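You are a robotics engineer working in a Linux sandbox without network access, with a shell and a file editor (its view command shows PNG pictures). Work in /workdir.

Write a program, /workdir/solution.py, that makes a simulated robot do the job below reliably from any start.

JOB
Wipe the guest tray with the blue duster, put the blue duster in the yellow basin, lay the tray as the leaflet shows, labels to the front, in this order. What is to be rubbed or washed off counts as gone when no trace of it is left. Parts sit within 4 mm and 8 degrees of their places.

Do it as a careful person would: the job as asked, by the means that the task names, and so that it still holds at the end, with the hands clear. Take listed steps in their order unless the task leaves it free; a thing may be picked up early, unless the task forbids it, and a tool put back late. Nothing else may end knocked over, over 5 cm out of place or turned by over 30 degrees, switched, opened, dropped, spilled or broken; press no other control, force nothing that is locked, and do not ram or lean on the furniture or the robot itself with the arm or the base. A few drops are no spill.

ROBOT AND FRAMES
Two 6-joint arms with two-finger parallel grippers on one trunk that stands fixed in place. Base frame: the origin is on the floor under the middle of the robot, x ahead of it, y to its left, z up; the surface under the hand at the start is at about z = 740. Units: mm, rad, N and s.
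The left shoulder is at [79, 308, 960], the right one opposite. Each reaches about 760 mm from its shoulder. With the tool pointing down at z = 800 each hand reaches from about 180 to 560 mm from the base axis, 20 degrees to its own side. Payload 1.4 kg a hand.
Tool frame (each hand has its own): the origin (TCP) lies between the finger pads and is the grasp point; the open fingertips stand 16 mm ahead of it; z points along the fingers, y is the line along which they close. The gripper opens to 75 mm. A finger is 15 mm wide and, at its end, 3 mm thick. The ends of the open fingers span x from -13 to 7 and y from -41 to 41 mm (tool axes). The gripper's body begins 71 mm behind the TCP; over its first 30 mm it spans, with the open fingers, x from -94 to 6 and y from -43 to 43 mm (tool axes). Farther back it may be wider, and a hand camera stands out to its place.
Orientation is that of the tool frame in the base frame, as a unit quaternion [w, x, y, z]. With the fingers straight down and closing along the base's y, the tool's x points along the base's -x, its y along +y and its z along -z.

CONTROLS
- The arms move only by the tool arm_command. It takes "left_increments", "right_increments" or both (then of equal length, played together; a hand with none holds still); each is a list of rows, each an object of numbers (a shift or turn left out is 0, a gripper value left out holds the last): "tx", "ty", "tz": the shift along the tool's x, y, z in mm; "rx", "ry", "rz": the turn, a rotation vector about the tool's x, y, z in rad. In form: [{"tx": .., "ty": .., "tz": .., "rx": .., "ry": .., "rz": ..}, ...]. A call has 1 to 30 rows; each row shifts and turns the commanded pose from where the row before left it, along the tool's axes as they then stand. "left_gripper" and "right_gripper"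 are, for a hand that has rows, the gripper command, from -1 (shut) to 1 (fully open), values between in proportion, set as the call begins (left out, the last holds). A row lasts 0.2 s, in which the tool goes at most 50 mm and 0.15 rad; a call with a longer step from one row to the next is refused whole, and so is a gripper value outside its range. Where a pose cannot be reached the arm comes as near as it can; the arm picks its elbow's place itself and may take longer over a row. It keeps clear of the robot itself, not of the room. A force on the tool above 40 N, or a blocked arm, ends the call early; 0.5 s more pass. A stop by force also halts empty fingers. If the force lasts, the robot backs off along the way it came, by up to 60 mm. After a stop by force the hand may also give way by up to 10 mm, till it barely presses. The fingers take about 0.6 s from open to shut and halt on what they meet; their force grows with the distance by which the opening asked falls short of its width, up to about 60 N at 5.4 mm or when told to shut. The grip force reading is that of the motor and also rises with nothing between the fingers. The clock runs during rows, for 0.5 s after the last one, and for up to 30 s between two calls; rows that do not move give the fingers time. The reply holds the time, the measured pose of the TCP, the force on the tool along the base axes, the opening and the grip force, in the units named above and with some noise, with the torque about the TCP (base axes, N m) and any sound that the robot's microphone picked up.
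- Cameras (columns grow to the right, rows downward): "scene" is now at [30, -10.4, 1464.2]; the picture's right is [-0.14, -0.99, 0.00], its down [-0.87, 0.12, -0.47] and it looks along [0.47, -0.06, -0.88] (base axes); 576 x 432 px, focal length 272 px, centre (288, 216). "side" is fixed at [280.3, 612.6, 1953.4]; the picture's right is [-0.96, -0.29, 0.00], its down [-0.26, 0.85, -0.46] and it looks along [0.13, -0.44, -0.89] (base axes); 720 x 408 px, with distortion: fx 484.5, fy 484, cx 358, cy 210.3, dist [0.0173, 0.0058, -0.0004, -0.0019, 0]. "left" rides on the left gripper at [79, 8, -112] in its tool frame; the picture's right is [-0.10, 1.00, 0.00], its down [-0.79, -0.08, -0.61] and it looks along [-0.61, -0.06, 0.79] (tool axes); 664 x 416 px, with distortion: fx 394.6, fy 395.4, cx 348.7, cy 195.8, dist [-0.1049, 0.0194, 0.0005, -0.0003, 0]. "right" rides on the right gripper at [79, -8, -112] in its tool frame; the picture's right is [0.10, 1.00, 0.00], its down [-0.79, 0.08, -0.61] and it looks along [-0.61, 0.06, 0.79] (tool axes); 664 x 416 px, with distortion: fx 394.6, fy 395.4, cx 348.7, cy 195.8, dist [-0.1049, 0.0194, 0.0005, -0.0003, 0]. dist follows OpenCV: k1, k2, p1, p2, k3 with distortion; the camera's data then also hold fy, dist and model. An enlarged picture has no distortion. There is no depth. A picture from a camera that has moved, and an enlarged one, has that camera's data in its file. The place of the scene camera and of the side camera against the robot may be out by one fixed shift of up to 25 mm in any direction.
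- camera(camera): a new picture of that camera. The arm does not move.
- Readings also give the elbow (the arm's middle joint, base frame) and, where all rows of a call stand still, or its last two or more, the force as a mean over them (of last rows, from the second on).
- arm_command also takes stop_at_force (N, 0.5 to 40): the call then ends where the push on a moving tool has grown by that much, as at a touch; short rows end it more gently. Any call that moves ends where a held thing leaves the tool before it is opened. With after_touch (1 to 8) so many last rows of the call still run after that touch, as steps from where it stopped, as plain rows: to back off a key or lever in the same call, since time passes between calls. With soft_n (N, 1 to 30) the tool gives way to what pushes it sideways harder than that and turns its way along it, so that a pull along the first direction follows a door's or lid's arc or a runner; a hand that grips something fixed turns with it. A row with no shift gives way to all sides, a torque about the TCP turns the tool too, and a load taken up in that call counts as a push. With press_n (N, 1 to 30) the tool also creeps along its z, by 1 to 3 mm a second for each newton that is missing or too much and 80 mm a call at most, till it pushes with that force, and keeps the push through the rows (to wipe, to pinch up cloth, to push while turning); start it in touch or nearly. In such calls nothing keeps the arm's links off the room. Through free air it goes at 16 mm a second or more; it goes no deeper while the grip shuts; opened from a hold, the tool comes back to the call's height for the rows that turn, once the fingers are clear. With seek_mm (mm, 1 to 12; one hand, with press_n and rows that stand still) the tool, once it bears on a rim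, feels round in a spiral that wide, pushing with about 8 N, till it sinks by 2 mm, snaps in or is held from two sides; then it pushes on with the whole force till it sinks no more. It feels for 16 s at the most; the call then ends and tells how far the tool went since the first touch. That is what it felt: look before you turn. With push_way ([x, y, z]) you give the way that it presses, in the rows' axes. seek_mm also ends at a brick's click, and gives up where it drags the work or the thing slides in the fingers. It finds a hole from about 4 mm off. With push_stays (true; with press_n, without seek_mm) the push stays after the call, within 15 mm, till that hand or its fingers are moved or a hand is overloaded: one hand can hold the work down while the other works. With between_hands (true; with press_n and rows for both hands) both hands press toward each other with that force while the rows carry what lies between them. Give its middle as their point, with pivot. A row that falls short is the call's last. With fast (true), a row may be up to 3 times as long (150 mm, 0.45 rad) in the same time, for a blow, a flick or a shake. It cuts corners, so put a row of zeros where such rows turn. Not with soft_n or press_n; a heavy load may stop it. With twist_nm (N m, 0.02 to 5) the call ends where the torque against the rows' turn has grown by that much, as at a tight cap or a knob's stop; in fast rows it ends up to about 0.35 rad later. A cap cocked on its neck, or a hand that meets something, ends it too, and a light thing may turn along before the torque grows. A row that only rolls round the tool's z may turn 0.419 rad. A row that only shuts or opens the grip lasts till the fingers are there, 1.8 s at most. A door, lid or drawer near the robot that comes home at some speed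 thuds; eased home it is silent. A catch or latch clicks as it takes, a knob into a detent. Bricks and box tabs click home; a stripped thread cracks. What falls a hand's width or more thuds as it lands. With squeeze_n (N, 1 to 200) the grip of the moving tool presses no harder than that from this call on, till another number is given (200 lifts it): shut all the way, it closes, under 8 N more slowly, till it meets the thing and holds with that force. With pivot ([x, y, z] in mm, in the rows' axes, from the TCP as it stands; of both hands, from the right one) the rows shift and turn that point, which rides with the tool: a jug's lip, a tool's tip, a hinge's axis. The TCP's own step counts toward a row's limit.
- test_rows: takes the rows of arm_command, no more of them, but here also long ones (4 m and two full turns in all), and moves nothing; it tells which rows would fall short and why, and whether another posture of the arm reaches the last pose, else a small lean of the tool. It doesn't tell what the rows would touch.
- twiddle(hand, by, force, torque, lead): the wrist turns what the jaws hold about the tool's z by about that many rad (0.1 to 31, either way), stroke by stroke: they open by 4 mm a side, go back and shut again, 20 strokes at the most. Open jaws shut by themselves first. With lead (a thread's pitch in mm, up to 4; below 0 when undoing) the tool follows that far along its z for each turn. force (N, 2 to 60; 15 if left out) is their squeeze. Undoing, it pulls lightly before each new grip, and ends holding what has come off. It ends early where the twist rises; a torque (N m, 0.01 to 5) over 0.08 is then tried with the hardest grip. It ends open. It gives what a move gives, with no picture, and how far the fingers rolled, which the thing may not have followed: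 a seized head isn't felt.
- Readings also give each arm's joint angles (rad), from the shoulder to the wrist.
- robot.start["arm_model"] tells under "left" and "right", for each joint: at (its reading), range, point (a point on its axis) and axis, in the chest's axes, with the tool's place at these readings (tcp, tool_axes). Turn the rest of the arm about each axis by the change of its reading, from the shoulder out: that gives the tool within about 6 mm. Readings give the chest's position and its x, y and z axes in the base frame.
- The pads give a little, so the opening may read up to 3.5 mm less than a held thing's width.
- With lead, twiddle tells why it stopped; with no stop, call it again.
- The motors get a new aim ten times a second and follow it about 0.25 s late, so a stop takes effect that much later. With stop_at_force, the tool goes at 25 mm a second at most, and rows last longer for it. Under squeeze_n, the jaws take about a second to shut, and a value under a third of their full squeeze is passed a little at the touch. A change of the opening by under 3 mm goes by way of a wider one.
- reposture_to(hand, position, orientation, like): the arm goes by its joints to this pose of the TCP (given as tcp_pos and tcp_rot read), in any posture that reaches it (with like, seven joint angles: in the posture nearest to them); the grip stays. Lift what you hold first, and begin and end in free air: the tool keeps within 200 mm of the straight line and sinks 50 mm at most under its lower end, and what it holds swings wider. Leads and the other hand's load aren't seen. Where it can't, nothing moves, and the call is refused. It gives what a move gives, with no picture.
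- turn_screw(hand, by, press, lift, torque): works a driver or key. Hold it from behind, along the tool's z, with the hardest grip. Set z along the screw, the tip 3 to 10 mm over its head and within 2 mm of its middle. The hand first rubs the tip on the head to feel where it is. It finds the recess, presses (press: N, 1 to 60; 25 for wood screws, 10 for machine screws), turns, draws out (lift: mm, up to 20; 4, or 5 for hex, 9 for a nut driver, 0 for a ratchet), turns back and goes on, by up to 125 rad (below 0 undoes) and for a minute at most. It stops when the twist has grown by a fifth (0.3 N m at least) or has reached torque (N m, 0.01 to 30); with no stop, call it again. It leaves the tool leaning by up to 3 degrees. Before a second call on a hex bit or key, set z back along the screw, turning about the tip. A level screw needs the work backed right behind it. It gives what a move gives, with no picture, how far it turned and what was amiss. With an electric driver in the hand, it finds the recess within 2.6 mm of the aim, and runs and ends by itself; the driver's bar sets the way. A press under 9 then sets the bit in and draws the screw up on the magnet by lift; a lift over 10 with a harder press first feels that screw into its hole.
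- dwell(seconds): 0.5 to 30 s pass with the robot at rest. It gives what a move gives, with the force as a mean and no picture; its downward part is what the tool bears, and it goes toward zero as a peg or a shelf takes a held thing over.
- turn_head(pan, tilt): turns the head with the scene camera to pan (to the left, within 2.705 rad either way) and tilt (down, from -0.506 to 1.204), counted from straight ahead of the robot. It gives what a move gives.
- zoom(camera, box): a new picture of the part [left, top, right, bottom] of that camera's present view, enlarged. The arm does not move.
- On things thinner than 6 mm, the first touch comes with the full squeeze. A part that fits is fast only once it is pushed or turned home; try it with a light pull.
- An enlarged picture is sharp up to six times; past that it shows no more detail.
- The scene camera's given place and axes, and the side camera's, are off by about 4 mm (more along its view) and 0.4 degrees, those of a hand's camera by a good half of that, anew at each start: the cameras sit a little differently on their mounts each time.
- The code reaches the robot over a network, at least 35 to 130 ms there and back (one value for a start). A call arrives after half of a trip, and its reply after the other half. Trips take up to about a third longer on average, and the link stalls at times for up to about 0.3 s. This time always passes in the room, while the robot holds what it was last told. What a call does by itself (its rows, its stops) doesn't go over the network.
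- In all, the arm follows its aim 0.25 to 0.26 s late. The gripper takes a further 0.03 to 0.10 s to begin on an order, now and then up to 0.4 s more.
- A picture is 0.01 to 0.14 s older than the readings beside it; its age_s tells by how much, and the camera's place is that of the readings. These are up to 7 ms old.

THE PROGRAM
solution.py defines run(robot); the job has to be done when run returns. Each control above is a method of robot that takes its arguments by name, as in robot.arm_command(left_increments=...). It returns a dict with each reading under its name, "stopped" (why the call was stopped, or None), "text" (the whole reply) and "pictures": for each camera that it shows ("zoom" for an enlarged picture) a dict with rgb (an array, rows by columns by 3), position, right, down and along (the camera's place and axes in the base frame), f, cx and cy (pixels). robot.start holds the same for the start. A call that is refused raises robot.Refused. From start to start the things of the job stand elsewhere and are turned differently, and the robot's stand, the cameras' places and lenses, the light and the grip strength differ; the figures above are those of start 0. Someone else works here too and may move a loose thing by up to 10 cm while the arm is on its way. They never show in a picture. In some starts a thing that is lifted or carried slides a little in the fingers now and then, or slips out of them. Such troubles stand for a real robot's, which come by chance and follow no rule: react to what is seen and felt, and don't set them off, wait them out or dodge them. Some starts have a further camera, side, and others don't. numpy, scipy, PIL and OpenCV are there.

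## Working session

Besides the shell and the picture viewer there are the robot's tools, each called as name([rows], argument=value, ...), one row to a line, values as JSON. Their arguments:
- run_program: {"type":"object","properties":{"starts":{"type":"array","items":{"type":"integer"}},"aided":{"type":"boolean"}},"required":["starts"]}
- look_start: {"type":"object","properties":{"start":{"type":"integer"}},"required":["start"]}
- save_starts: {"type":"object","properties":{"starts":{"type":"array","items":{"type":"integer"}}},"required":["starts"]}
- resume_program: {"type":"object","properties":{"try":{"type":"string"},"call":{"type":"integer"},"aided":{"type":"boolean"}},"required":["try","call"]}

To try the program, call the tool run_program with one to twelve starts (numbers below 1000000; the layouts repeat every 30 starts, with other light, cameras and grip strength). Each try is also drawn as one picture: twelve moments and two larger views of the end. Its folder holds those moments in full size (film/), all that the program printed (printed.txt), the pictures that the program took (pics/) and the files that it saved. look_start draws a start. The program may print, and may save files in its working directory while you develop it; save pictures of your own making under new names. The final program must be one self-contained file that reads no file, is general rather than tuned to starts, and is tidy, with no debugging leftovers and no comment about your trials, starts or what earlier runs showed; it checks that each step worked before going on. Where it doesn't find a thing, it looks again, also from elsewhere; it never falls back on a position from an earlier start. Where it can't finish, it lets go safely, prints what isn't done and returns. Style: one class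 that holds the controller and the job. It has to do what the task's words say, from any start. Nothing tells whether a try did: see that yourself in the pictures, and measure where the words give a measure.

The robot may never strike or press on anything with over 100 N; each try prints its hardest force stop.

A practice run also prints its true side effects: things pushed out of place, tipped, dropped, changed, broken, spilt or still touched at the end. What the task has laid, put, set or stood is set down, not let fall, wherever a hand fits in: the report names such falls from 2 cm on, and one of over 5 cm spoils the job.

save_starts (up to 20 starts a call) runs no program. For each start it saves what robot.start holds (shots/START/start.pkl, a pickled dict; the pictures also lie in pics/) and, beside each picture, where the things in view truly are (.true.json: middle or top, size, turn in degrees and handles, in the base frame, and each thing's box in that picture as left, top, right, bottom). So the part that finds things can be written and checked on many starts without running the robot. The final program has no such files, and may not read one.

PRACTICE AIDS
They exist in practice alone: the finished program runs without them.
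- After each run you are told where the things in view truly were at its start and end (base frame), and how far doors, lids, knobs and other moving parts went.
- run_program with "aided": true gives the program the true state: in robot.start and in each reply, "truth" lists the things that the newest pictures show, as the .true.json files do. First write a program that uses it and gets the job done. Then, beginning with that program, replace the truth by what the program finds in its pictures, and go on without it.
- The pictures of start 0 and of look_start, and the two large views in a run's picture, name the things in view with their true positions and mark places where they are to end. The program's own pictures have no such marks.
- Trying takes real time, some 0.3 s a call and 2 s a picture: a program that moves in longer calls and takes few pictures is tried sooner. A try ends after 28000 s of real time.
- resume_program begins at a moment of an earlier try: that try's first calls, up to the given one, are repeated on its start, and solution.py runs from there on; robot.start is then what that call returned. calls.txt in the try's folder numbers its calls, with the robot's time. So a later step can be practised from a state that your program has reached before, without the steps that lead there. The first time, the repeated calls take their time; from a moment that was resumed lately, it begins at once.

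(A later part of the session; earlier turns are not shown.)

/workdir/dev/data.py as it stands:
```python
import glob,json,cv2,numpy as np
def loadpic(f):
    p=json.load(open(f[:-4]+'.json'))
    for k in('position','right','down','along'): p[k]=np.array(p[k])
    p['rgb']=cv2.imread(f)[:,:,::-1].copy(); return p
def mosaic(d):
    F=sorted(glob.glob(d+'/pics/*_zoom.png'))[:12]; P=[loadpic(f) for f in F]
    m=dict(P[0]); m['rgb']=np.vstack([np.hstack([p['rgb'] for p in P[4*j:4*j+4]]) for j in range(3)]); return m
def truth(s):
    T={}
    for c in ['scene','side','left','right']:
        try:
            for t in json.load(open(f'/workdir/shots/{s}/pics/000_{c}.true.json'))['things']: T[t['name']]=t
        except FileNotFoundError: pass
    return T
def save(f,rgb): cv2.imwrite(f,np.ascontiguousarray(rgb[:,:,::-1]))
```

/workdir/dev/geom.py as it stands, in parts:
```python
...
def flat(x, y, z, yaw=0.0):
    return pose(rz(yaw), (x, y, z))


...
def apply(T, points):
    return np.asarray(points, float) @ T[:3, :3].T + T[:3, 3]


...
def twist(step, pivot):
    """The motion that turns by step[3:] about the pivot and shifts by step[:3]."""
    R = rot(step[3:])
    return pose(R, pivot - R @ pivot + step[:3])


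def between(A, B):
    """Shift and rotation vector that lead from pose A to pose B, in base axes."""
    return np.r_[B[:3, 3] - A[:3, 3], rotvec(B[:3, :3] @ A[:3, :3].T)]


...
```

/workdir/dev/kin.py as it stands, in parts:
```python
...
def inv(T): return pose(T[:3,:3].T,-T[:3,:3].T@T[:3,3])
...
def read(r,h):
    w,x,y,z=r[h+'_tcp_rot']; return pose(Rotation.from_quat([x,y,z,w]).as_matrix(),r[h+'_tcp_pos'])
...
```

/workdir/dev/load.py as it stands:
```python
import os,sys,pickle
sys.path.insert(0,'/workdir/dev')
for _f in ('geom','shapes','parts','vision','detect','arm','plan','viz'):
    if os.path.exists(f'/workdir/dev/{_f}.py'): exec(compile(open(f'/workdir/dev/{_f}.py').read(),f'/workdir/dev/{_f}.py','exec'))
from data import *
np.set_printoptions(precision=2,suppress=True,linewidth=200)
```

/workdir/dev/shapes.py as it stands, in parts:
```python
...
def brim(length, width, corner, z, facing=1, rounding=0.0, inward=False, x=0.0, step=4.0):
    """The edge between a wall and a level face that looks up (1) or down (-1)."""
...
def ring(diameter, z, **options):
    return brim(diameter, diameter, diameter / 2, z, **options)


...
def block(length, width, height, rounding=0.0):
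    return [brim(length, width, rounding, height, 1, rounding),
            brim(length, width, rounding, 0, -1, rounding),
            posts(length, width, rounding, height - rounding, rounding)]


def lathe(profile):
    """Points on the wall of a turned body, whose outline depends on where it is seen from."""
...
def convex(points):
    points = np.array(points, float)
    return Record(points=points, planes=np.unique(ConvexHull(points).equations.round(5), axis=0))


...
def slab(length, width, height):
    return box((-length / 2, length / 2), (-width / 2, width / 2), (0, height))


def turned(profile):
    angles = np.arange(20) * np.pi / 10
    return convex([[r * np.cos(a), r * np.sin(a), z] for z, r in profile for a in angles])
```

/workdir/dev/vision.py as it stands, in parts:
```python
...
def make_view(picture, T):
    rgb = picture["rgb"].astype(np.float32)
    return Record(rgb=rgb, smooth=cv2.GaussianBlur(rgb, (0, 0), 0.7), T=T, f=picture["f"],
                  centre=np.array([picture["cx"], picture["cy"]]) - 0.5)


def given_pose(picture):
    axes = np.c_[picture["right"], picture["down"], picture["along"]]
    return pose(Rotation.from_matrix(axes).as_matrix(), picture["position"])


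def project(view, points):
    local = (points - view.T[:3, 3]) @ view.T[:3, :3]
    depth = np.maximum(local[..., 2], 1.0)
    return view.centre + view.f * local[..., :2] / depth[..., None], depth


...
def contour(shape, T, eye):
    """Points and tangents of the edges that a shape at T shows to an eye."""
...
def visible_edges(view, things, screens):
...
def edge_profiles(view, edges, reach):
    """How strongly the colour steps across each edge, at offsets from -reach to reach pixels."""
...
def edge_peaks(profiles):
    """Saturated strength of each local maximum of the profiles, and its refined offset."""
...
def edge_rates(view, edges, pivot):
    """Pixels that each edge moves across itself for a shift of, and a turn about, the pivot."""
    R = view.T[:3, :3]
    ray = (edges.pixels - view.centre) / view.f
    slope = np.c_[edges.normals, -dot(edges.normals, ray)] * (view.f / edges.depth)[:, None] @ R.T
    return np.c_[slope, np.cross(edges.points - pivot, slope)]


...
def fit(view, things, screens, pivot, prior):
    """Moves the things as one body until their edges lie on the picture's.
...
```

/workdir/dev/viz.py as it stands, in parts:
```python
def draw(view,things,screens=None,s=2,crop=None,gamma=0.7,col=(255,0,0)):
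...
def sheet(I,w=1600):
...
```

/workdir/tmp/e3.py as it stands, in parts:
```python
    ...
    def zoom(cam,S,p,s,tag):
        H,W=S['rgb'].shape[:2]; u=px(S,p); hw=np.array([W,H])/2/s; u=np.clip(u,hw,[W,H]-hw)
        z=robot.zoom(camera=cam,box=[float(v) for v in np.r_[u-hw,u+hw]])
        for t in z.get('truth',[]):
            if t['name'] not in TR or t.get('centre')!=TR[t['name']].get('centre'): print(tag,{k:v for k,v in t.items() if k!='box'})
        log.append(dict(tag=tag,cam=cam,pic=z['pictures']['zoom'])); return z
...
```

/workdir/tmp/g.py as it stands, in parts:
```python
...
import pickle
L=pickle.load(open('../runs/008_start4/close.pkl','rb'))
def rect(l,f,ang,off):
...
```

View /workdir/tmp/a.png

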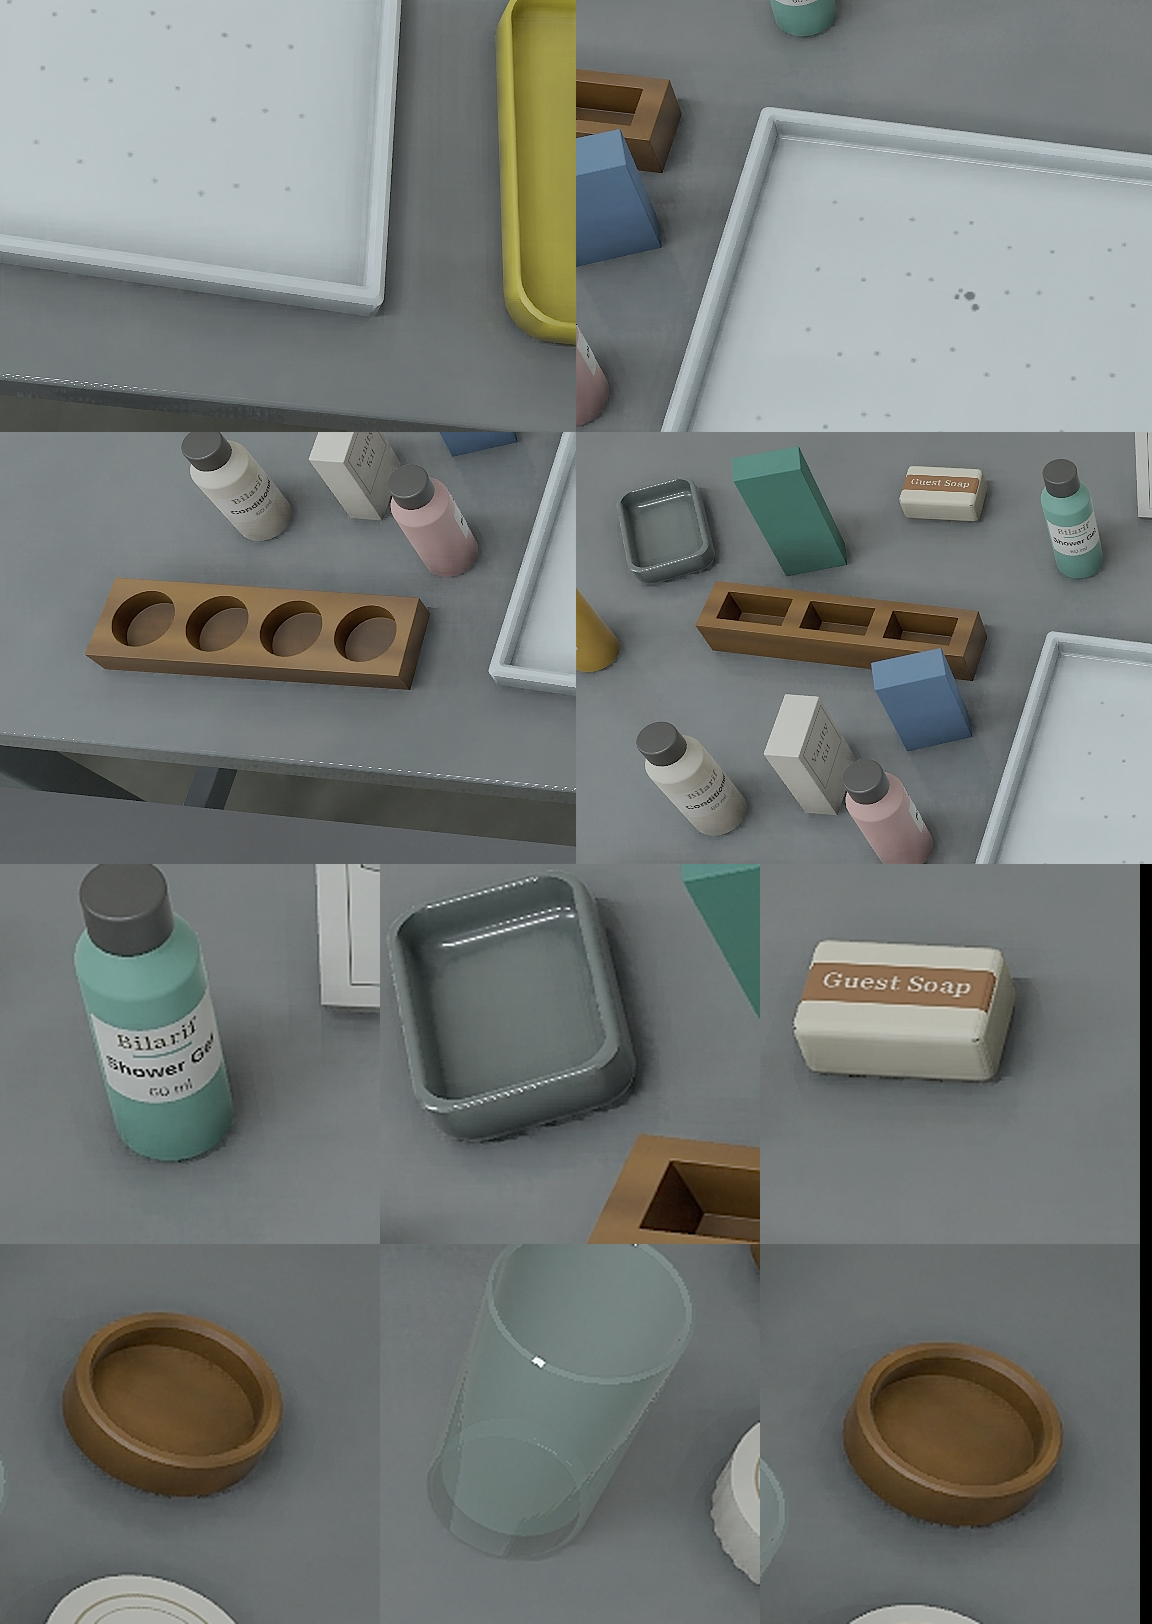

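```bash
cd /workdir; cat > tmp/pm.py <<'E'
from load import *
def mk(edges,screens,wall=(),halo=1.0): return Record(edges=np.vstack(edges),screens=screens,wall=lathe(wall) if len(wall) else np.zeros((0,3)),halo=halo)
P0=dict(
 tray=dict(L=354,W=258,r=1.5,w=8,fl=4),
 stand=dict(L=192,W=52,H=24,d=38,p=46),
 rack=dict(L=192,W=40,H=30,a=48,b=25,p=60),
 bottle=dict(R=17.5,zs=72,rn=11,zn=80,rc=12,H=95,rb=2,rr=1.2),
 tall=dict(L=45,W=22,H=100),short=dict(L=45,W=22,H=75),
 dish=dict(L=86,W=58,H=18,c=12,r=1.5,w=5,ci=8),
 soap=dict(L=58,W=38,H=22,r=3,bw=16,bl=54),
 coaster=dict(D=60,H=16,r=1.5,d=49,fl=4),
 glass=dict(D=53.5,H=85,db=44,w=2,fl=8),
 cover=dict(D=60,H=16,db=62,r=1.0),
 basin=dict(L=200,W=180,H=30,c=25,r=1.5,w=3))
def model(k,p):
    p=Record(**p)
    if k=='tray':
        L,W=p.L,p.W
        return mk([brim(L,W,3,20,1,p.r),brim(L-2*p.w,W-2*p.w,0,20,1,p.r,inward=True),brim(L,W,3,0,-1,p.r)],[])
    if k=='stand': return mk(block(p.L,p.W,p.H)+[ring(p.d,p.H,inward=True,x=p.p*(i-1.5)) for i in range(4)],[slab(p.L,p.W,p.H)])
    if k=='rack': return mk(block(p.L,p.W,p.H)+[brim(p.a,p.b,0,p.H,inward=True,x=p.p*(i-1)) for i in range(3)],[slab(p.L,p.W,p.H)])
    if k in('tall','short'): return mk(block(p.L,p.W,p.H),[slab(p.L,p.W,p.H)])
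    if k=='bottle':
        sh=ring(2*p.R,p.zs); sh=sh
        return mk([ring(2*p.rc,p.H,rounding=p.rr,step=3),ring(2*p.rc,p.zn,facing=-1,step=3),ring(2*p.R,0,facing=-1,rounding=p.rb),sh],
          [turned([(1,p.R-0.5),(p.zs,p.R-.5),(p.zn-1,p.rn)]),turned([(p.zn,p.rc-0.3),(p.H-0.5,p.rc-.3)])],[(3,p.R),(p.zs,p.R),(p.zs+.01,p.R-3),(p.zs+.02,p.rc),][:2])
    if k=='dish': return mk([brim(p.L,p.W,p.c,p.H,1,p.r),brim(p.L,p.W,p.c,0,-1,p.r),brim(p.L-2*p.w,p.W-2*p.w,p.ci,p.H,1,p.r,inward=True)],[])
    if k=='soap': return mk(block(p.L,p.W,p.H,p.r)+[brim(p.bl,p.bw,0,p.H,inward=True)],[])
    if k=='coaster': return mk([ring(p.D,p.H,rounding=p.r),ring(p.D,0,facing=-1,rounding=p.r),ring(p.d,p.H,inward=True,rounding=0.5)],[],[(2,p.D/2),(14,p.D/2)])
    if k=='glass': return mk([ring(p.D,p.H),ring(p.D-2*p.w,p.H,inward=True),ring(p.db,0,facing=-1)],[],[(0,p.db/2),(p.H,p.D/2)])
    if k=='cover': return mk([ring(p.D,p.H,rounding=p.r),ring(p.db,0,facing=-1)],[],[(0,p.db/2),(p.H,p.D/2)])
    if k=='basin': return mk([brim(p.L,p.W,p.c,p.H,1,p.r),brim(p.L-2*p.w,p.W-2*p.w,p.c-p.w,p.H,1,0.5,inward=True)],[])
KIND={'guest tray':'tray','teak bottle stand':'stand','teak carton rack':'rack','dental kit carton':'tall','vanity kit carton':'short','shower cap carton':'short','grey soap dish':'dish','wrapped guest soap':'soap','teak coaster':'coaster','tooth glass':'glass'}
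def world(s,P):
    W=[]
    for n,t in truth(s).items():
        k='bottle' if 'miniature' in n else KIND.get(n)
        if k: W.append(Record(name=n,kind=k,shape=model(k,P[k]),T=flat(*t['centre'][:2],740,np.radians(t['yaw']))))
    return W
def diag(*s): return np.diag(np.array(s,float)**2)
def locate(v,W,prior,screens=None):
    f=fit(v,W,W if screens is None else screens,v.T[:3,3].copy(),prior); v.T=inv(f.motion)@v.T; return f
E
cat > tmp/v.py <<'E'
exec(open('/workdir/tmp/pm.py').read())
for s in range(6):
    m=mosaic(f'../runs/007_start{s}'); v=make_view(m,given_pose(m)); W=world(s,P0); T0=v.T.copy()
    t=time.time(); f=locate(v,W,diag(12,12,12,.01,.01,.01)); f=locate(v,W,diag(3,3,3,.004,.004,.004))
    d=between(T0,v.T); print(s,d[:3],np.degrees(d[3:]),'%.2f'%f.support,f.count,np.array(f.shares),'%.2fs'%(time.time()-t))
    if s==4: save('../tmp/a.png',draw(v,W,s=1,crop=20))
E
./py ../tmp/v.py
```

```text
0 [  3.25   3.07 -25.76] [-0.51  0.22 -0.36] 0.64 2533 [0.49 0.81 0.75 0.67 0.64 0.68 0.75 0.91 0.74 0.7  0.41 0.67 0.59 0.51] 2.36s
1 [  3.27   2.51 -11.01] [ 0.22 -0.4  -0.24] 0.65 2557 [0.55 0.79 0.6  0.7  0.63 0.59 0.81 0.76 0.78 0.87 0.43 0.75 0.62 0.49] 1.24s
2 [  9.5    6.15 -18.72] [ 0.28  0.13 -0.09] 0.64 2568 [0.62 0.75 0.65 0.71 0.6  0.61 0.77 0.8  0.73 0.73 0.45 0.49 0.58 0.32] 1.26s
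3 [ -5.03  -2.19 -10.37] [-0.24 -0.19 -0.03] 0.63 2599 [0.63 0.69 0.55 0.53 0.61 0.66 0.75 0.69 0.82 0.71 0.44 0.71 0.53 0.41] 1.64s
4 [ -1.44  -4.24 -13.15] [-0.5  -0.03  0.07] 0.65 2576 [0.53 0.77 0.64 0.67 0.63 0.71 0.83 0.83 0.78 0.8  0.42 0.63 0.63 0.51] 1.32s
5 [ -0.41   1.33 -19.08] [-0.06  0.03  0.18] 0.65 2566 [0.62 0.7  0.57 0.61 0.59 0.54 0.8  0.79 0.77 0.78 0.41 0.67 0.65 0.48] 1.21s
```

View /workdir/tmp/a.png

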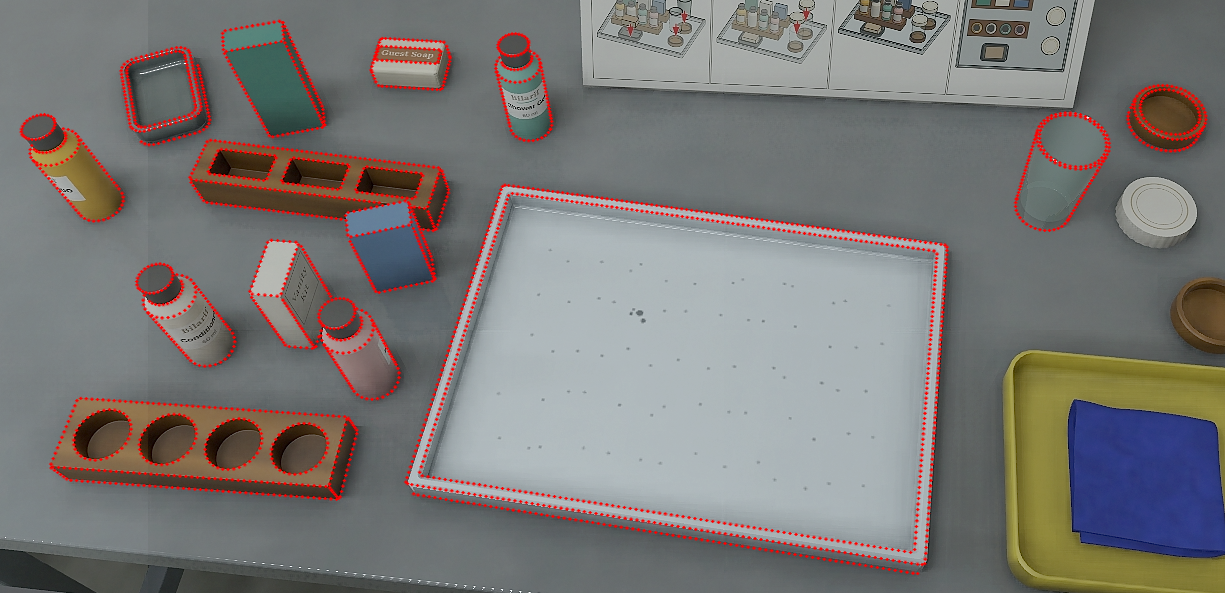

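```bash
cd /workdir; cat > tmp/bundle.py <<'E'
exec(open('/workdir/tmp/pm.py').read())
from scipy.spatial import cKDTree
import copy
P=copy.deepcopy(P0)
V=[];WS={}
for s in range(6):
    m=mosaic(f'../runs/007_start{s}'); v=make_view(m,given_pose(m)); W=world(s,P)
    locate(v,W,diag(12,12,12,.01,.01,.01)); locate(v,W,diag(3,3,3,.004,.004,.004))
    t=truth(s)['basin']; 
    ex=[('basin',t['top'][:2],np.radians(t['yaw']))]
    if s==4: ex+=[('cover',(674,-461),0),('cover',(572,-283),0)]
    for k,p,y in ex:
        o=Record(name=k,kind=k,shape=model(k,P[k]),T=flat(*p,740,y)); 
        if k=='cover': f=fit(v,[o],W,o.T[:3,3],diag(15,15,.01,1e-4,1e-4,1e-4)); o.T=f.motion@o.T; print(o.T[:3,3],f.support)
        W.append(o)
    for o in W: o.T0=o.T.copy()
    v.s=s; v.g=s; V.append(v); WS[s]=W
L=pickle.load(open('../runs/008_start4/close.pkl','rb'))
# same start 4 but other head pose
v0=make_view(L[0]['pic'],given_pose(L[0]['pic'])); locate(v0,WS[4],diag(12,12,12,.01,.01,.01))
for i,l in enumerate(L[:57]):
    if l['tag'].startswith('h '): continue
    v=make_view(l['pic'],given_pose(l['pic'])); v.s=4; v.tag=l['tag']
    if l['cam']=='scene': v.T=v0.T.copy(); v.g=10
    else:
        v.g=100+i; f=locate(v,WS[4],diag(10,10,10,.05,.05,.05)); f=locate(v,WS[4],diag(3,3,3,.01,.01,.01)); print(l['tag'],'%.2f'%f.support,f.count)
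        if f.support<0.35: continue
    V.append(v)
fixed={('tray','L'),('tray','fl'),('coaster','fl'),('glass','fl'),('bottle','rn')}
names=[(k,n) for k in P for n in P[k] if (k,n) not in fixed]
G=sorted({v.g for v in V}); OB=[o for s in WS for o in WS[s]]
n0=len(names); n1=n0+6*len(G); N=n1+3*len(OB)
for it,width in enumerate((3,3,2.5,2,1.5,1.2,1,1)):
    H=np.zeros((N,N)); b=np.zeros(N); SH={k:model(k,P[k]) for k in P}; PERT={}
    for k,n in names: q=dict(P[k]); q[n]+=0.02; PERT[k,n]=model(k,q)
    for o in OB: o.shape=SH[o.kind]
    sup={}
    for v in V:
        W=WS[v.s]; e=visible_edges(v,W,W)
        if len(e.points)<10: continue
        st,off=edge_peaks(edge_profiles(v,e,12)); px=v.f/e.depth
        m=st/(1+(off/(width*np.maximum(1,px/2)[:,None]))**2)**2; c=m.argmax(1); r=np.arange(len(c)); w=m[r,c]/(0.25+(0.2*px)**2); y=off[r,c]
        J=np.zeros((len(c),N)); g=n0+6*G.index(v.g); J[:,g:g+6]=edge_rates(v,e,v.T[:3,3])
        for o in W:
            sel=e.owners==id(o)
            if not sel.any(): continue
            sup.setdefault(o.kind,[]).append(m[r,c][sel].mean())
            j=n1+3*[id(x) for x in OB].index(id(o)); J[sel,j:j+3]=edge_rates(v,e,o.T[:3,3])[sel][:,[0,1,5]]
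            for i,(k,n) in enumerate(names):
                if k!=o.kind: continue
                X=contour(PERT[k,n],o.T,v.T[:3,3])[0]; d,ix=cKDTree(X).query(e.points[sel])
                du=dot(project(v,X[ix])[0]-e.pixels[sel],e.normals[sel])/0.02
                bad=d>0.1
                if bad.mean()>0.2:
                    q=dict(P[k]); q[n]-=0.02; X=contour(model(k,q),o.T,v.T[:3,3])[0]; d,ix=cKDTree(X).query(e.points[sel])
                    du=-dot(project(v,X[ix])[0]-e.pixels[sel],e.normals[sel])/0.02; bad=d>0.1
                J[sel,i]=np.where(bad,0,du)
        H+=J.T@(J*w[:,None]); b+=J.T@(w*y)
    for i,(k,n) in enumerate(names):
        H[i,i]+=2
        if n in('L','W','H') and k not in('cover','basin'): H[i,i]+=300; b[i]+=300*(P0[k][n]-P[k][n])
    for i in range(len(G)): H[n0+6*i:n0+6*i+6,n0+6*i:n0+6*i+6]+=np.linalg.inv(diag(3,3,3,.01,.01,.01))
    for i,o in enumerate(OB):
        wv=np.array([1/.3**2,1/.3**2,1/.005**2])*10*(0.01 if o.kind=='cover' else 1); d=between(o.T,o.T0)[[0,1,5]]; j=n1+3*i+np.arange(3); H[j,j]+=wv; b[j]+=wv*d
    x=np.linalg.solve(H,b)
    for i,(k,n) in enumerate(names): P[k][n]=max(P[k][n]+np.clip(x[i],-2,2),0.05)
    for v in V: g=n0+6*G.index(v.g); v.T=inv(twist(x[g:g+6],v.T[:3,3]))@v.T
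    for i,o in enumerate(OB): j=n1+3*i; o.T=twist(np.array([x[j],x[j+1],0,0,0,x[j+2]]),o.T[:3,3])@o.T
for k in P: print(k,'%.2f'%np.mean(sup[k]),{n:round(float(x),2) for n,x in P[k].items()})
for o in OB: o.shape=model(o.kind,P[o.kind])
pickle.dump((P,V,WS),open('/workdir/tmp/bundle.pkl','wb'))
save('../tmp/a.png',sheet([draw(v,WS[4],s=1) for v in V if v.g>=100 and v.tag[3:] in('blue duster','teak bottle stand','shampoo miniature','teak carton rack','grey soap dish','tooth glass')],1400))
E
time ./py ../tmp/bundle.py
```

```text
[ 675.38 -462.34  740.  ] 0.6467354279200769
[ 579.46 -292.28  740.  ] 0.6223394893996727
hz blue duster 0.53 247
hz teak bottle stand 0.53 1339
hz shampoo miniature 0.64 337
hz conditioner miniature 0.73 270
hz shower gel miniature 0.69 176
hz body lotion miniature 0.68 436
hz teak carton rack 0.64 919
hz dental kit carton 0.68 397
hz vanity kit carton 0.73 439
hz shower cap carton 0.64 484
hz grey soap dish 0.63 431
hz wrapped guest soap 0.70 294
hz teak coaster 0.58 320
hz tooth glass 0.50 360
hz cover 0.50 254
tray 0.84 {'L': 354.0, 'W': 257.84, 'r': 2.77, 'w': 7.94, 'fl': 4.0}
stand 0.92 {'L': 191.83, 'W': 51.77, 'H': 23.6, 'd': 36.9, 'p': 46.02}
rack 0.85 {'L': 191.8, 'W': 39.85, 'H': 29.44, 'a': 47.1, 'b': 23.91, 'p': 60.02}
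bottle 0.74 {'R': 17.51, 'zs': 70.08, 'rn': 11.0, 'zn': 81.27, 'rc': 11.82, 'H': 94.72, 'rb': 3.29, 'rr': 1.05}
tall 0.74 {'L': 44.63, 'W': 21.78, 'H': 99.65}
short 0.77 {'L': 44.66, 'W': 21.77, 'H': 74.62}
dish 0.39 {'L': 85.94, 'W': 58.0, 'H': 17.97, 'c': 16.8, 'r': 2.83, 'w': 3.83, 'ci': 12.65}
soap 0.82 {'L': 58.05, 'W': 37.95, 'H': 21.86, 'r': 4.51, 'bw': 15.06, 'bl': 56.07}
coaster 0.46 {'D': 59.68, 'H': 15.29, 'r': 0.54, 'd': 49.69, 'fl': 4.0}
glass 0.45 {'D': 53.77, 'H': 84.97, 'db': 45.34, 'w': 2.1, 'fl': 8.0}
cover 0.86 {'D': 58.69, 'H': 15.79, 'db': 58.84, 'r': 0.05}
basin 0.54 {'L': 200.73, 'W': 180.6, 'H': 27.33, 'c': 25.26, 'r': 11.9, 'w': 5.44}
real	1m43.611s
user	1m12.557s
sys	0m21.849s
```

View /workdir/tmp/a.png

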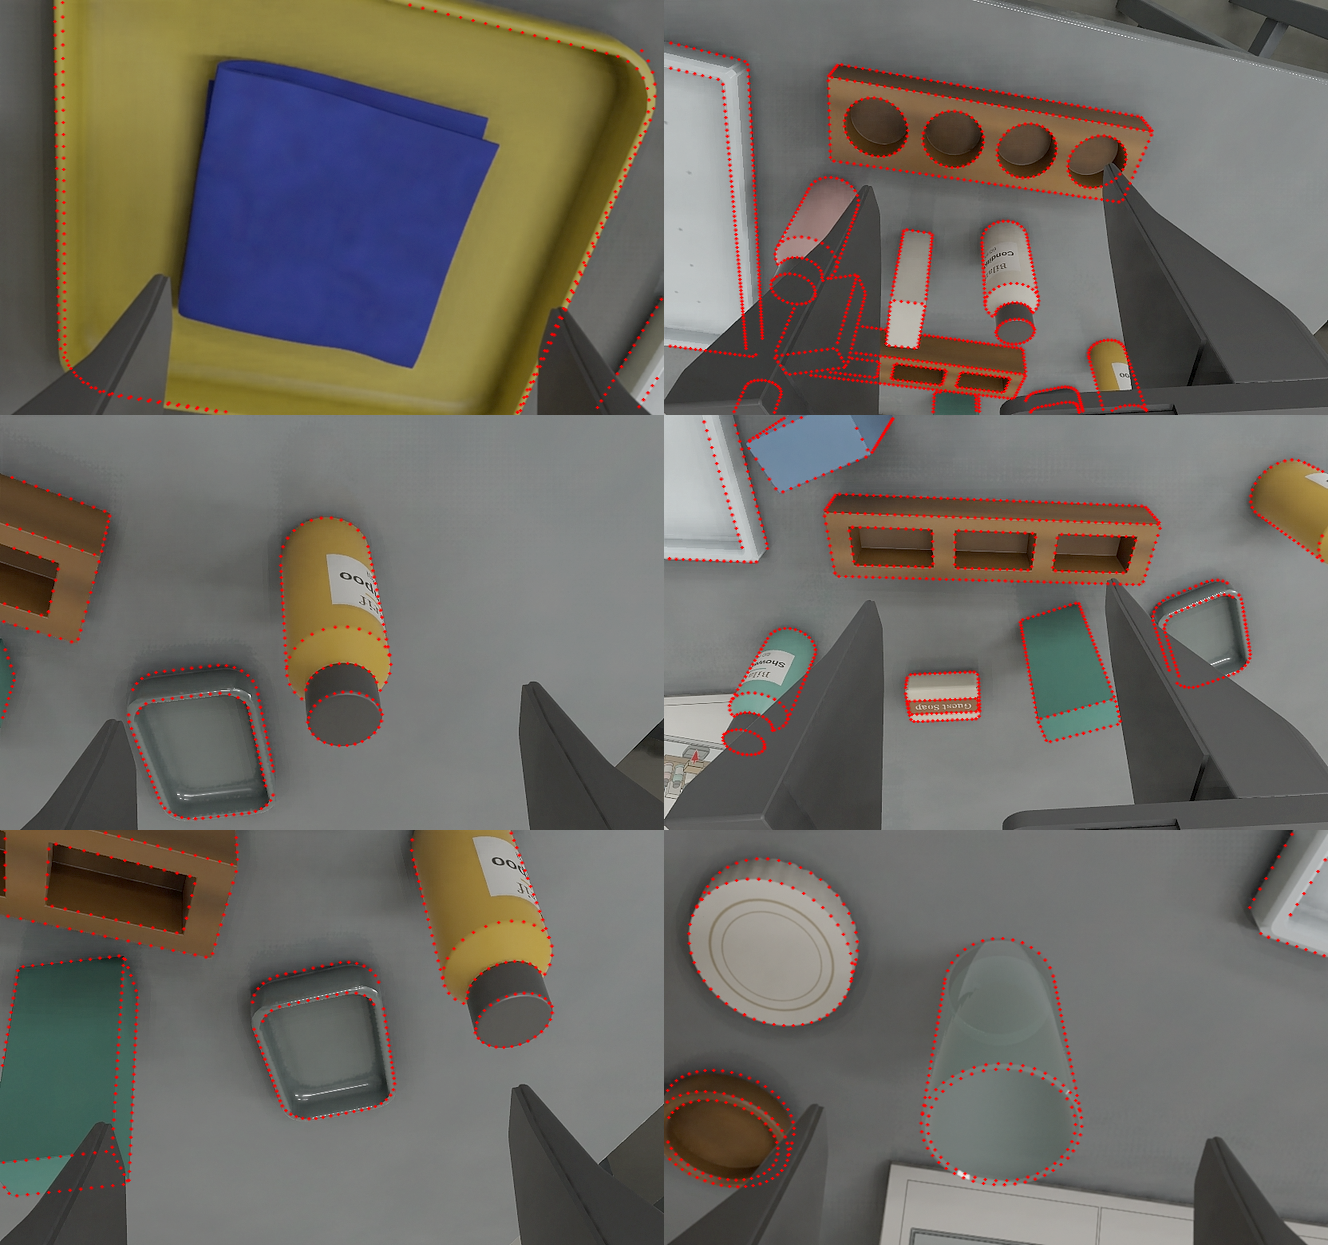

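```bash
cd /workdir
cat > tmp/v.py <<'E'
exec(open('/workdir/tmp/pm.py').read())
P,V,WS=pickle.load(open('/workdir/tmp/bundle.pkl','rb'))
def crop(tag,kind,n,s,off=(0,0,8),lines=[]):
    v=[v for v in V if getattr(v,'tag','')==tag][0]; o=[o for o in WS[4] if o.kind==kind][0]
    u=project(v,apply(o.T,off))[0].astype(int); x0,y0=np.maximum(u-n,0)
    im=cv2.resize((255*(v.rgb[y0:y0+2*n,x0:x0+2*n]/255)**0.6).astype('u1'),None,fx=s,fy=s,interpolation=cv2.INTER_CUBIC)
    for pts,col in zip(lines,[(255,0,0),(0,255,0),(0,0,255),(255,255,0),(255,0,255)]):
        for q in project(v,apply(o.T,pts[:,:3]))[0]:
            c=((q-[x0,y0]+0.5)*s-0.5)*16; cv2.circle(im,(int(c[0]),int(c[1])),20,col,-1,cv2.LINE_AA,4)
    return im
r=lambda d,z:ring(d,z,step=8); b=lambda *a,**k:brim(*a,step=8,**k)
I=[crop('teak coaster','coaster',62,4,lines=[r(56,16),r(60,0),r(48,16),r(48,4)]),
crop('hz teak coaster','coaster',70,3.5,lines=[r(56,16),r(60,0),r(48,16),r(48,4)]),
crop('hz grey soap dish','dish',100,2.5,lines=[b(82,54,10,18),b(86,58,12,2),b(74,46,6,17),b(70,42,6,4)]),
crop('hz teak bottle stand','stand',80,3,(46,0,12),lines=[ring(37,24,x=23,step=8),ring(37,4,x=23,step=8),ring(37,6,x=69,step=8)]),
crop('hz teak carton rack','rack',80,3,(30,0,12),lines=[b(47,24,0,30),b(47,24,0,4),b(47,24,0,8,x=60)]),
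crop('corner','tray',60,4,(177,-125,10),lines=[b(354,258,3,18),b(338,242,0,18),b(354,258,3,0)]),
]
v=[v for v in V if getattr(v,'tag','')=='corner'][3]; v.tag='c3'
I.append(crop('c3','tray',60,4,(-160,115,10),lines=[b(354,258,3,18),b(338,242,0,18),b(338,242,0,4)]))
I.append(crop('blue duster','basin',210,1.3,lines=[b(200,180,25,27),b(184,164,17,4),b(190,170,20,0)]))
save('../tmp/a.png',sheet(I,1550))
E
./py ../tmp/v.py
```

```text
(no output)
```

View /workdir/tmp/a.png

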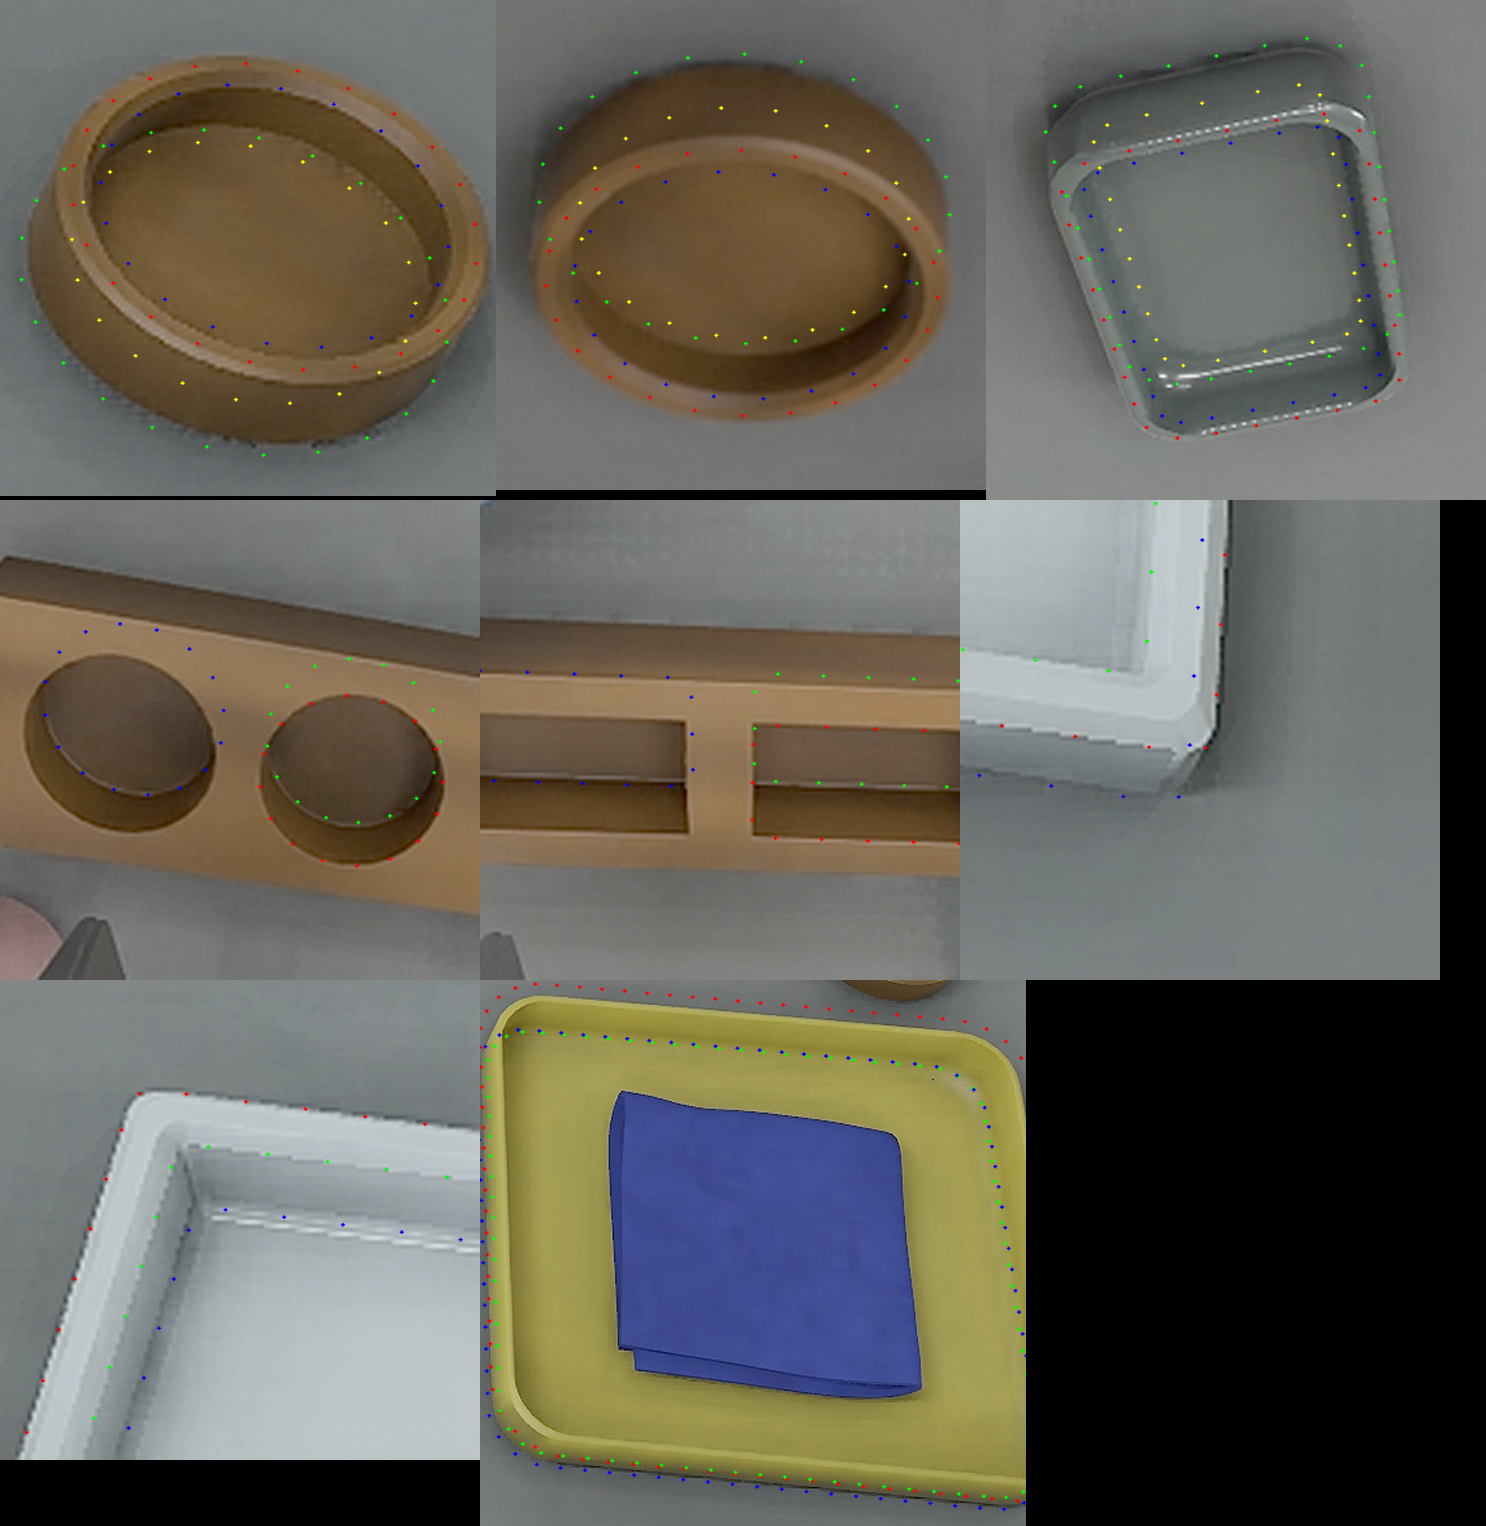

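```bash
cd /workdir; python3 - <<'E'
s=open('tmp/pm.py').read()
s=s.replace("coaster=dict(D=60,H=16,r=1.5,d=49,fl=4)","coaster=dict(D=60,H=16,r=2,d=50,fl=4,rb=2.5,ri=1)").replace("ring(p.D,0,facing=-1,rounding=p.r),ring(p.d,p.H,inward=True,rounding=0.5)","ring(p.D,0,facing=-1,rounding=p.rb),ring(p.d,p.H,inward=True,rounding=p.ri)")
s=s.replace("dish=dict(L=86,W=58,H=18,c=12,r=1.5,w=5,ci=8)","dish=dict(L=86,W=58,H=18,c=12,r=1.5,w=3.5,ci=9,rb=4)").replace("brim(p.L,p.W,p.c,0,-1,p.r),brim(p.L-2*p.w","brim(p.L,p.W,p.c,0,-1,p.rb),brim(p.L-2*p.w")
s=s.replace("basin=dict(L=200,W=180,H=30,c=25,r=1.5,w=3)","basin=dict(L=190,W=170,H=26,c=20,w=3,rb=5)").replace("mk([brim(p.L,p.W,p.c,p.H,1,p.r),brim(p.L-2*p.w,p.W-2*p.w,p.c-p.w,p.H,1,0.5,inward=True)],[])","mk([brim(p.L,p.W,p.c,p.H,1,1),brim(p.L,p.W,p.c,0,-1,p.rb),brim(p.L-2*p.w,p.W-2*p.w,p.c-p.w,p.H,1,1,inward=True)],[])")
s=s.replace("tray=dict(L=354,W=258,r=1.5,w=8,fl=4)","tray=dict(L=354,W=258,r=2.8,w=8,fl=4,rb=2.5)").replace("brim(L,W,3,0,-1,p.r)","brim(L,W,3,0,-1,p.rb)").replace("stand=dict(L=192,W=52,H=24,d=38","stand=dict(L=192,W=52,H=24,d=37").replace("a=48,b=25","a=47,b=24")
open('tmp/pm.py','w').write(s)
s=open('tmp/bundle.py').read()
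s=s.replace("H[i,i]+=300; b[i]+=300*","H[i,i]+=3000; b[i]+=3000*").replace("(3,3,2.5,2,1.5,1.2,1,1)","(1.5,1.5,1.2,1,1,1)").replace("if n in('L','W','H') and","if n in('L','W','H','D') and")
s=s[:s.index("save('../tmp/a.png'")]
open('tmp/bundle.py','w').write(s)
E
./py ../tmp/bundle.py | tail -12
cat > tmp/err.py <<'E'
exec(open('/workdir/tmp/pm.py').read())
P,V,WS=pickle.load(open('/workdir/tmp/bundle.pkl','rb'))
def finger(side,gap):
    def cut(z,back,thick,lean): return [[x,side*(gap/2+y),z] for x in (7,back) for y in (lean,thick)]
    return [convex(cut(16,-7,3,0)+cut(-15,-35,10,0)),convex(cut(-15,-35,10,0)+cut(-45,-72,28,0)),convex(cut(-45,-72,28,0)+cut(-52,-97,28,0)+cut(-70,-97,28,0))]
def grip(gap): return Record(screens=finger(1,gap)+finger(-1,gap)+[box((-97,8),(-45,45),(-85,-64))],halo=4)
out=[]
for s in (0,1,3,4):
    for l in pickle.load(open(f'../runs/007_start{s}/hand.pkl','rb')):
        p=dict(l['pic']); K=np.array([[p['f'],0,p['cx']-.5],[0,p['fy'],p['cy']-.5],[0,0,1]]); K2=K.copy(); K2[1,1]=K2[0,0]=p['f']
        p['rgb']=cv2.undistort(p['rgb'],K,np.array(p['dist']),None,K2)
        v=make_view(p,given_pose(p)); T0=v.T.copy(); M=inv(l['T'])@T0; W=WS[s]; G=Record(shape=grip(75),T=l['T'])
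        best=None
        for prior in (diag(8,8,8,.05,.05,.05),diag(3,3,3,.01,.01,.01),diag(3,3,3,.01,.01,.01)):
            G.T=v.T@inv(M); f=locate(v,W,prior,W+[G])
        d=between(l['T'],v.T@inv(M)); sd=np.sqrt(np.diag(np.linalg.inv(f.information+1e-6*np.eye(6))))
        out.append(dict(s=s,h=l['h'],q=l['q'],qc=l['qc'],T=l['T'],cam=v.T,cam0=T0,info=f.information,sup=f.support))
        if s==4 and len(out)%3==0: print(s,l['h'],l['q'],d[:3].round(1),np.degrees(d[3:]).round(1),'%.2f'%f.support,f.count,sd[:3].round(1))
print(np.percentile([o['sup'] for o in out],[0,5,10,25,50,90]))
pickle.dump(out,open('/workdir/tmp/err.pkl','wb'))
E
time ./py ../tmp/err.py
```

```text
tray 0.81 {'L': 354.0, 'W': 257.96, 'r': 2.38, 'w': 8.1, 'fl': 4.0, 'rb': 3.9}
stand 0.89 {'L': 191.97, 'W': 51.9, 'H': 23.93, 'd': 36.93, 'p': 46.06}
rack 0.80 {'L': 191.96, 'W': 39.9, 'H': 29.85, 'a': 47.13, 'b': 23.9, 'p': 60.07}
bottle 0.74 {'R': 17.52, 'zs': 70.42, 'rn': 11.0, 'zn': 81.55, 'rc': 11.79, 'H': 94.99, 'rb': 3.71, 'rr': 0.88}
tall 0.69 {'L': 44.87, 'W': 21.94, 'H': 99.95}
short 0.73 {'L': 44.86, 'W': 21.89, 'H': 74.94}
dish 0.46 {'L': 86.0, 'W': 57.98, 'H': 17.99, 'c': 10.55, 'r': 1.13, 'w': 3.94, 'ci': 9.11, 'rb': 4.23}
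soap 0.79 {'L': 58.01, 'W': 37.99, 'H': 21.99, 'r': 4.54, 'bw': 15.07, 'bl': 55.72}
coaster 0.67 {'D': 59.98, 'H': 16.01, 'r': 1.89, 'd': 51.94, 'fl': 4.0, 'rb': 3.2, 'ri': 0.79}
glass 0.45 {'D': 53.53, 'H': 85.0, 'db': 45.27, 'w': 2.09, 'fl': 8.0}
cover 0.85 {'D': 58.69, 'H': 15.84, 'db': 58.78, 'r': 0.11}
basin 0.64 {'L': 190.43, 'W': 170.39, 'H': 27.87, 'c': 20.83, 'w': 3.06, 'rb': 9.77}
4 left [-0.76  0.67  1.11  1.37 -0.09 -1.01] [ 8.6 -0.5 -6. ] [ 1.9 -2.3 -2.1] 0.73 515 [0.3 0.4 0.3]
4 left [-0.72  0.87  0.93  1.5  -0.23 -1.67] [ 6.5  1.5 -5.6] [ 1.9 -1.8 -2.5] 0.83 587 [0.4 0.3 0.3]
4 left [-0.63  0.39  1.51  1.22 -0.1  -0.96] [ 5.7 -1.1 -6. ] [ 2.1 -1.8 -2.3] 0.81 453 [0.4 0.5 0.2]
4 left [-0.33  0.62  1.24  1.43  0.27  1.22] [ 1.  -8.9 -3.5] [ 2.3 -1.7 -2.8] 0.80 288 [1.1 1.5 0.4]
4 left [-0.53  0.85  0.96  1.32  0.09  0.12] [-5.5 -0.5  4.6] [ 2.9 -2.3 -1.6] 0.81 219 [1.2 0.5 0.5]
4 left [-0.6   0.27  1.86  0.89 -0.04 -1.11] [ 4.8  0.6 -6.5] [ 2.3 -2.  -2.1] 0.88 238 [0.5 1.  0.4]
4 left [-0.6   0.11  1.99  0.83 -0.12 -0.7 ] [ 6.9 -0.5 -4.2] [ 2.4 -1.7 -1.4] 0.64 582 [0.2 0.3 0.3]
4 left [-0.65  0.31  1.7   0.98 -0.11  0.57] [ 1.9 -5.8 -3.7] [ 2.3 -1.9 -1.8] 0.97 141 [1.7 1.5 1. ]
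4 right [ 0.85  0.95  0.81  1.42 -0.09  0.58] [  4.2 -11.3  -1. ] [-0.9  2.3 -0.8] 0.90 231 [0.8 1.4 0.6]
4 right [ 0.71  0.99  0.83  1.15 -0.22  1.93] [ -3.  -10.3  -4.1] [-1.   1.5  0.1] 0.93 105 [1.8 0.8 0.4]
4 right [0.97 0.87 0.93 1.33 0.37 0.75] [  4.  -12.4  -3.3] [-1.2  2.5 -0.5] 0.56 426 [0.5 0.6 0.5]
4 right [ 0.74  0.87  0.98  1.3  -0.19  1.91] [-2.  -2.4 -4.3] [-1.   0.9 -0.5] 0.98 55 [939.  999.9 344.2]
4 right [ 0.72  0.37  1.71  0.76 -0.   -0.69] [  0.9 -13.6  -4.8] [-0.4  2.7  0.1] 0.85 225 [1.  1.6 0.4]
4 right [ 0.94  0.56  1.3   1.3   0.33 -0.2 ] [ -0.9 -11.4  -6.7] [-1.2  1.5 -0.7] 0.83 138 [7.  1.3 5.9]
4 right [ 0.72  0.81  0.83  1.42 -0.21  0.96] [ 0.4 -9.6 -1.3] [-0.8  2.2 -0.1] 0.80 578 [0.5 0.5 0.2]
4 right [ 0.8   0.59  1.39  1.1   0.04 -0.97] [  1.5 -11.7  -2.9] [-0.6  2.4 -0.4] 0.93 103 [2.1 0.8 0.5]
[0.56 0.65 0.68 0.74 0.81 0.95]
real	2m51.496s
user	2m29.251s
sys	0m4.290s
```

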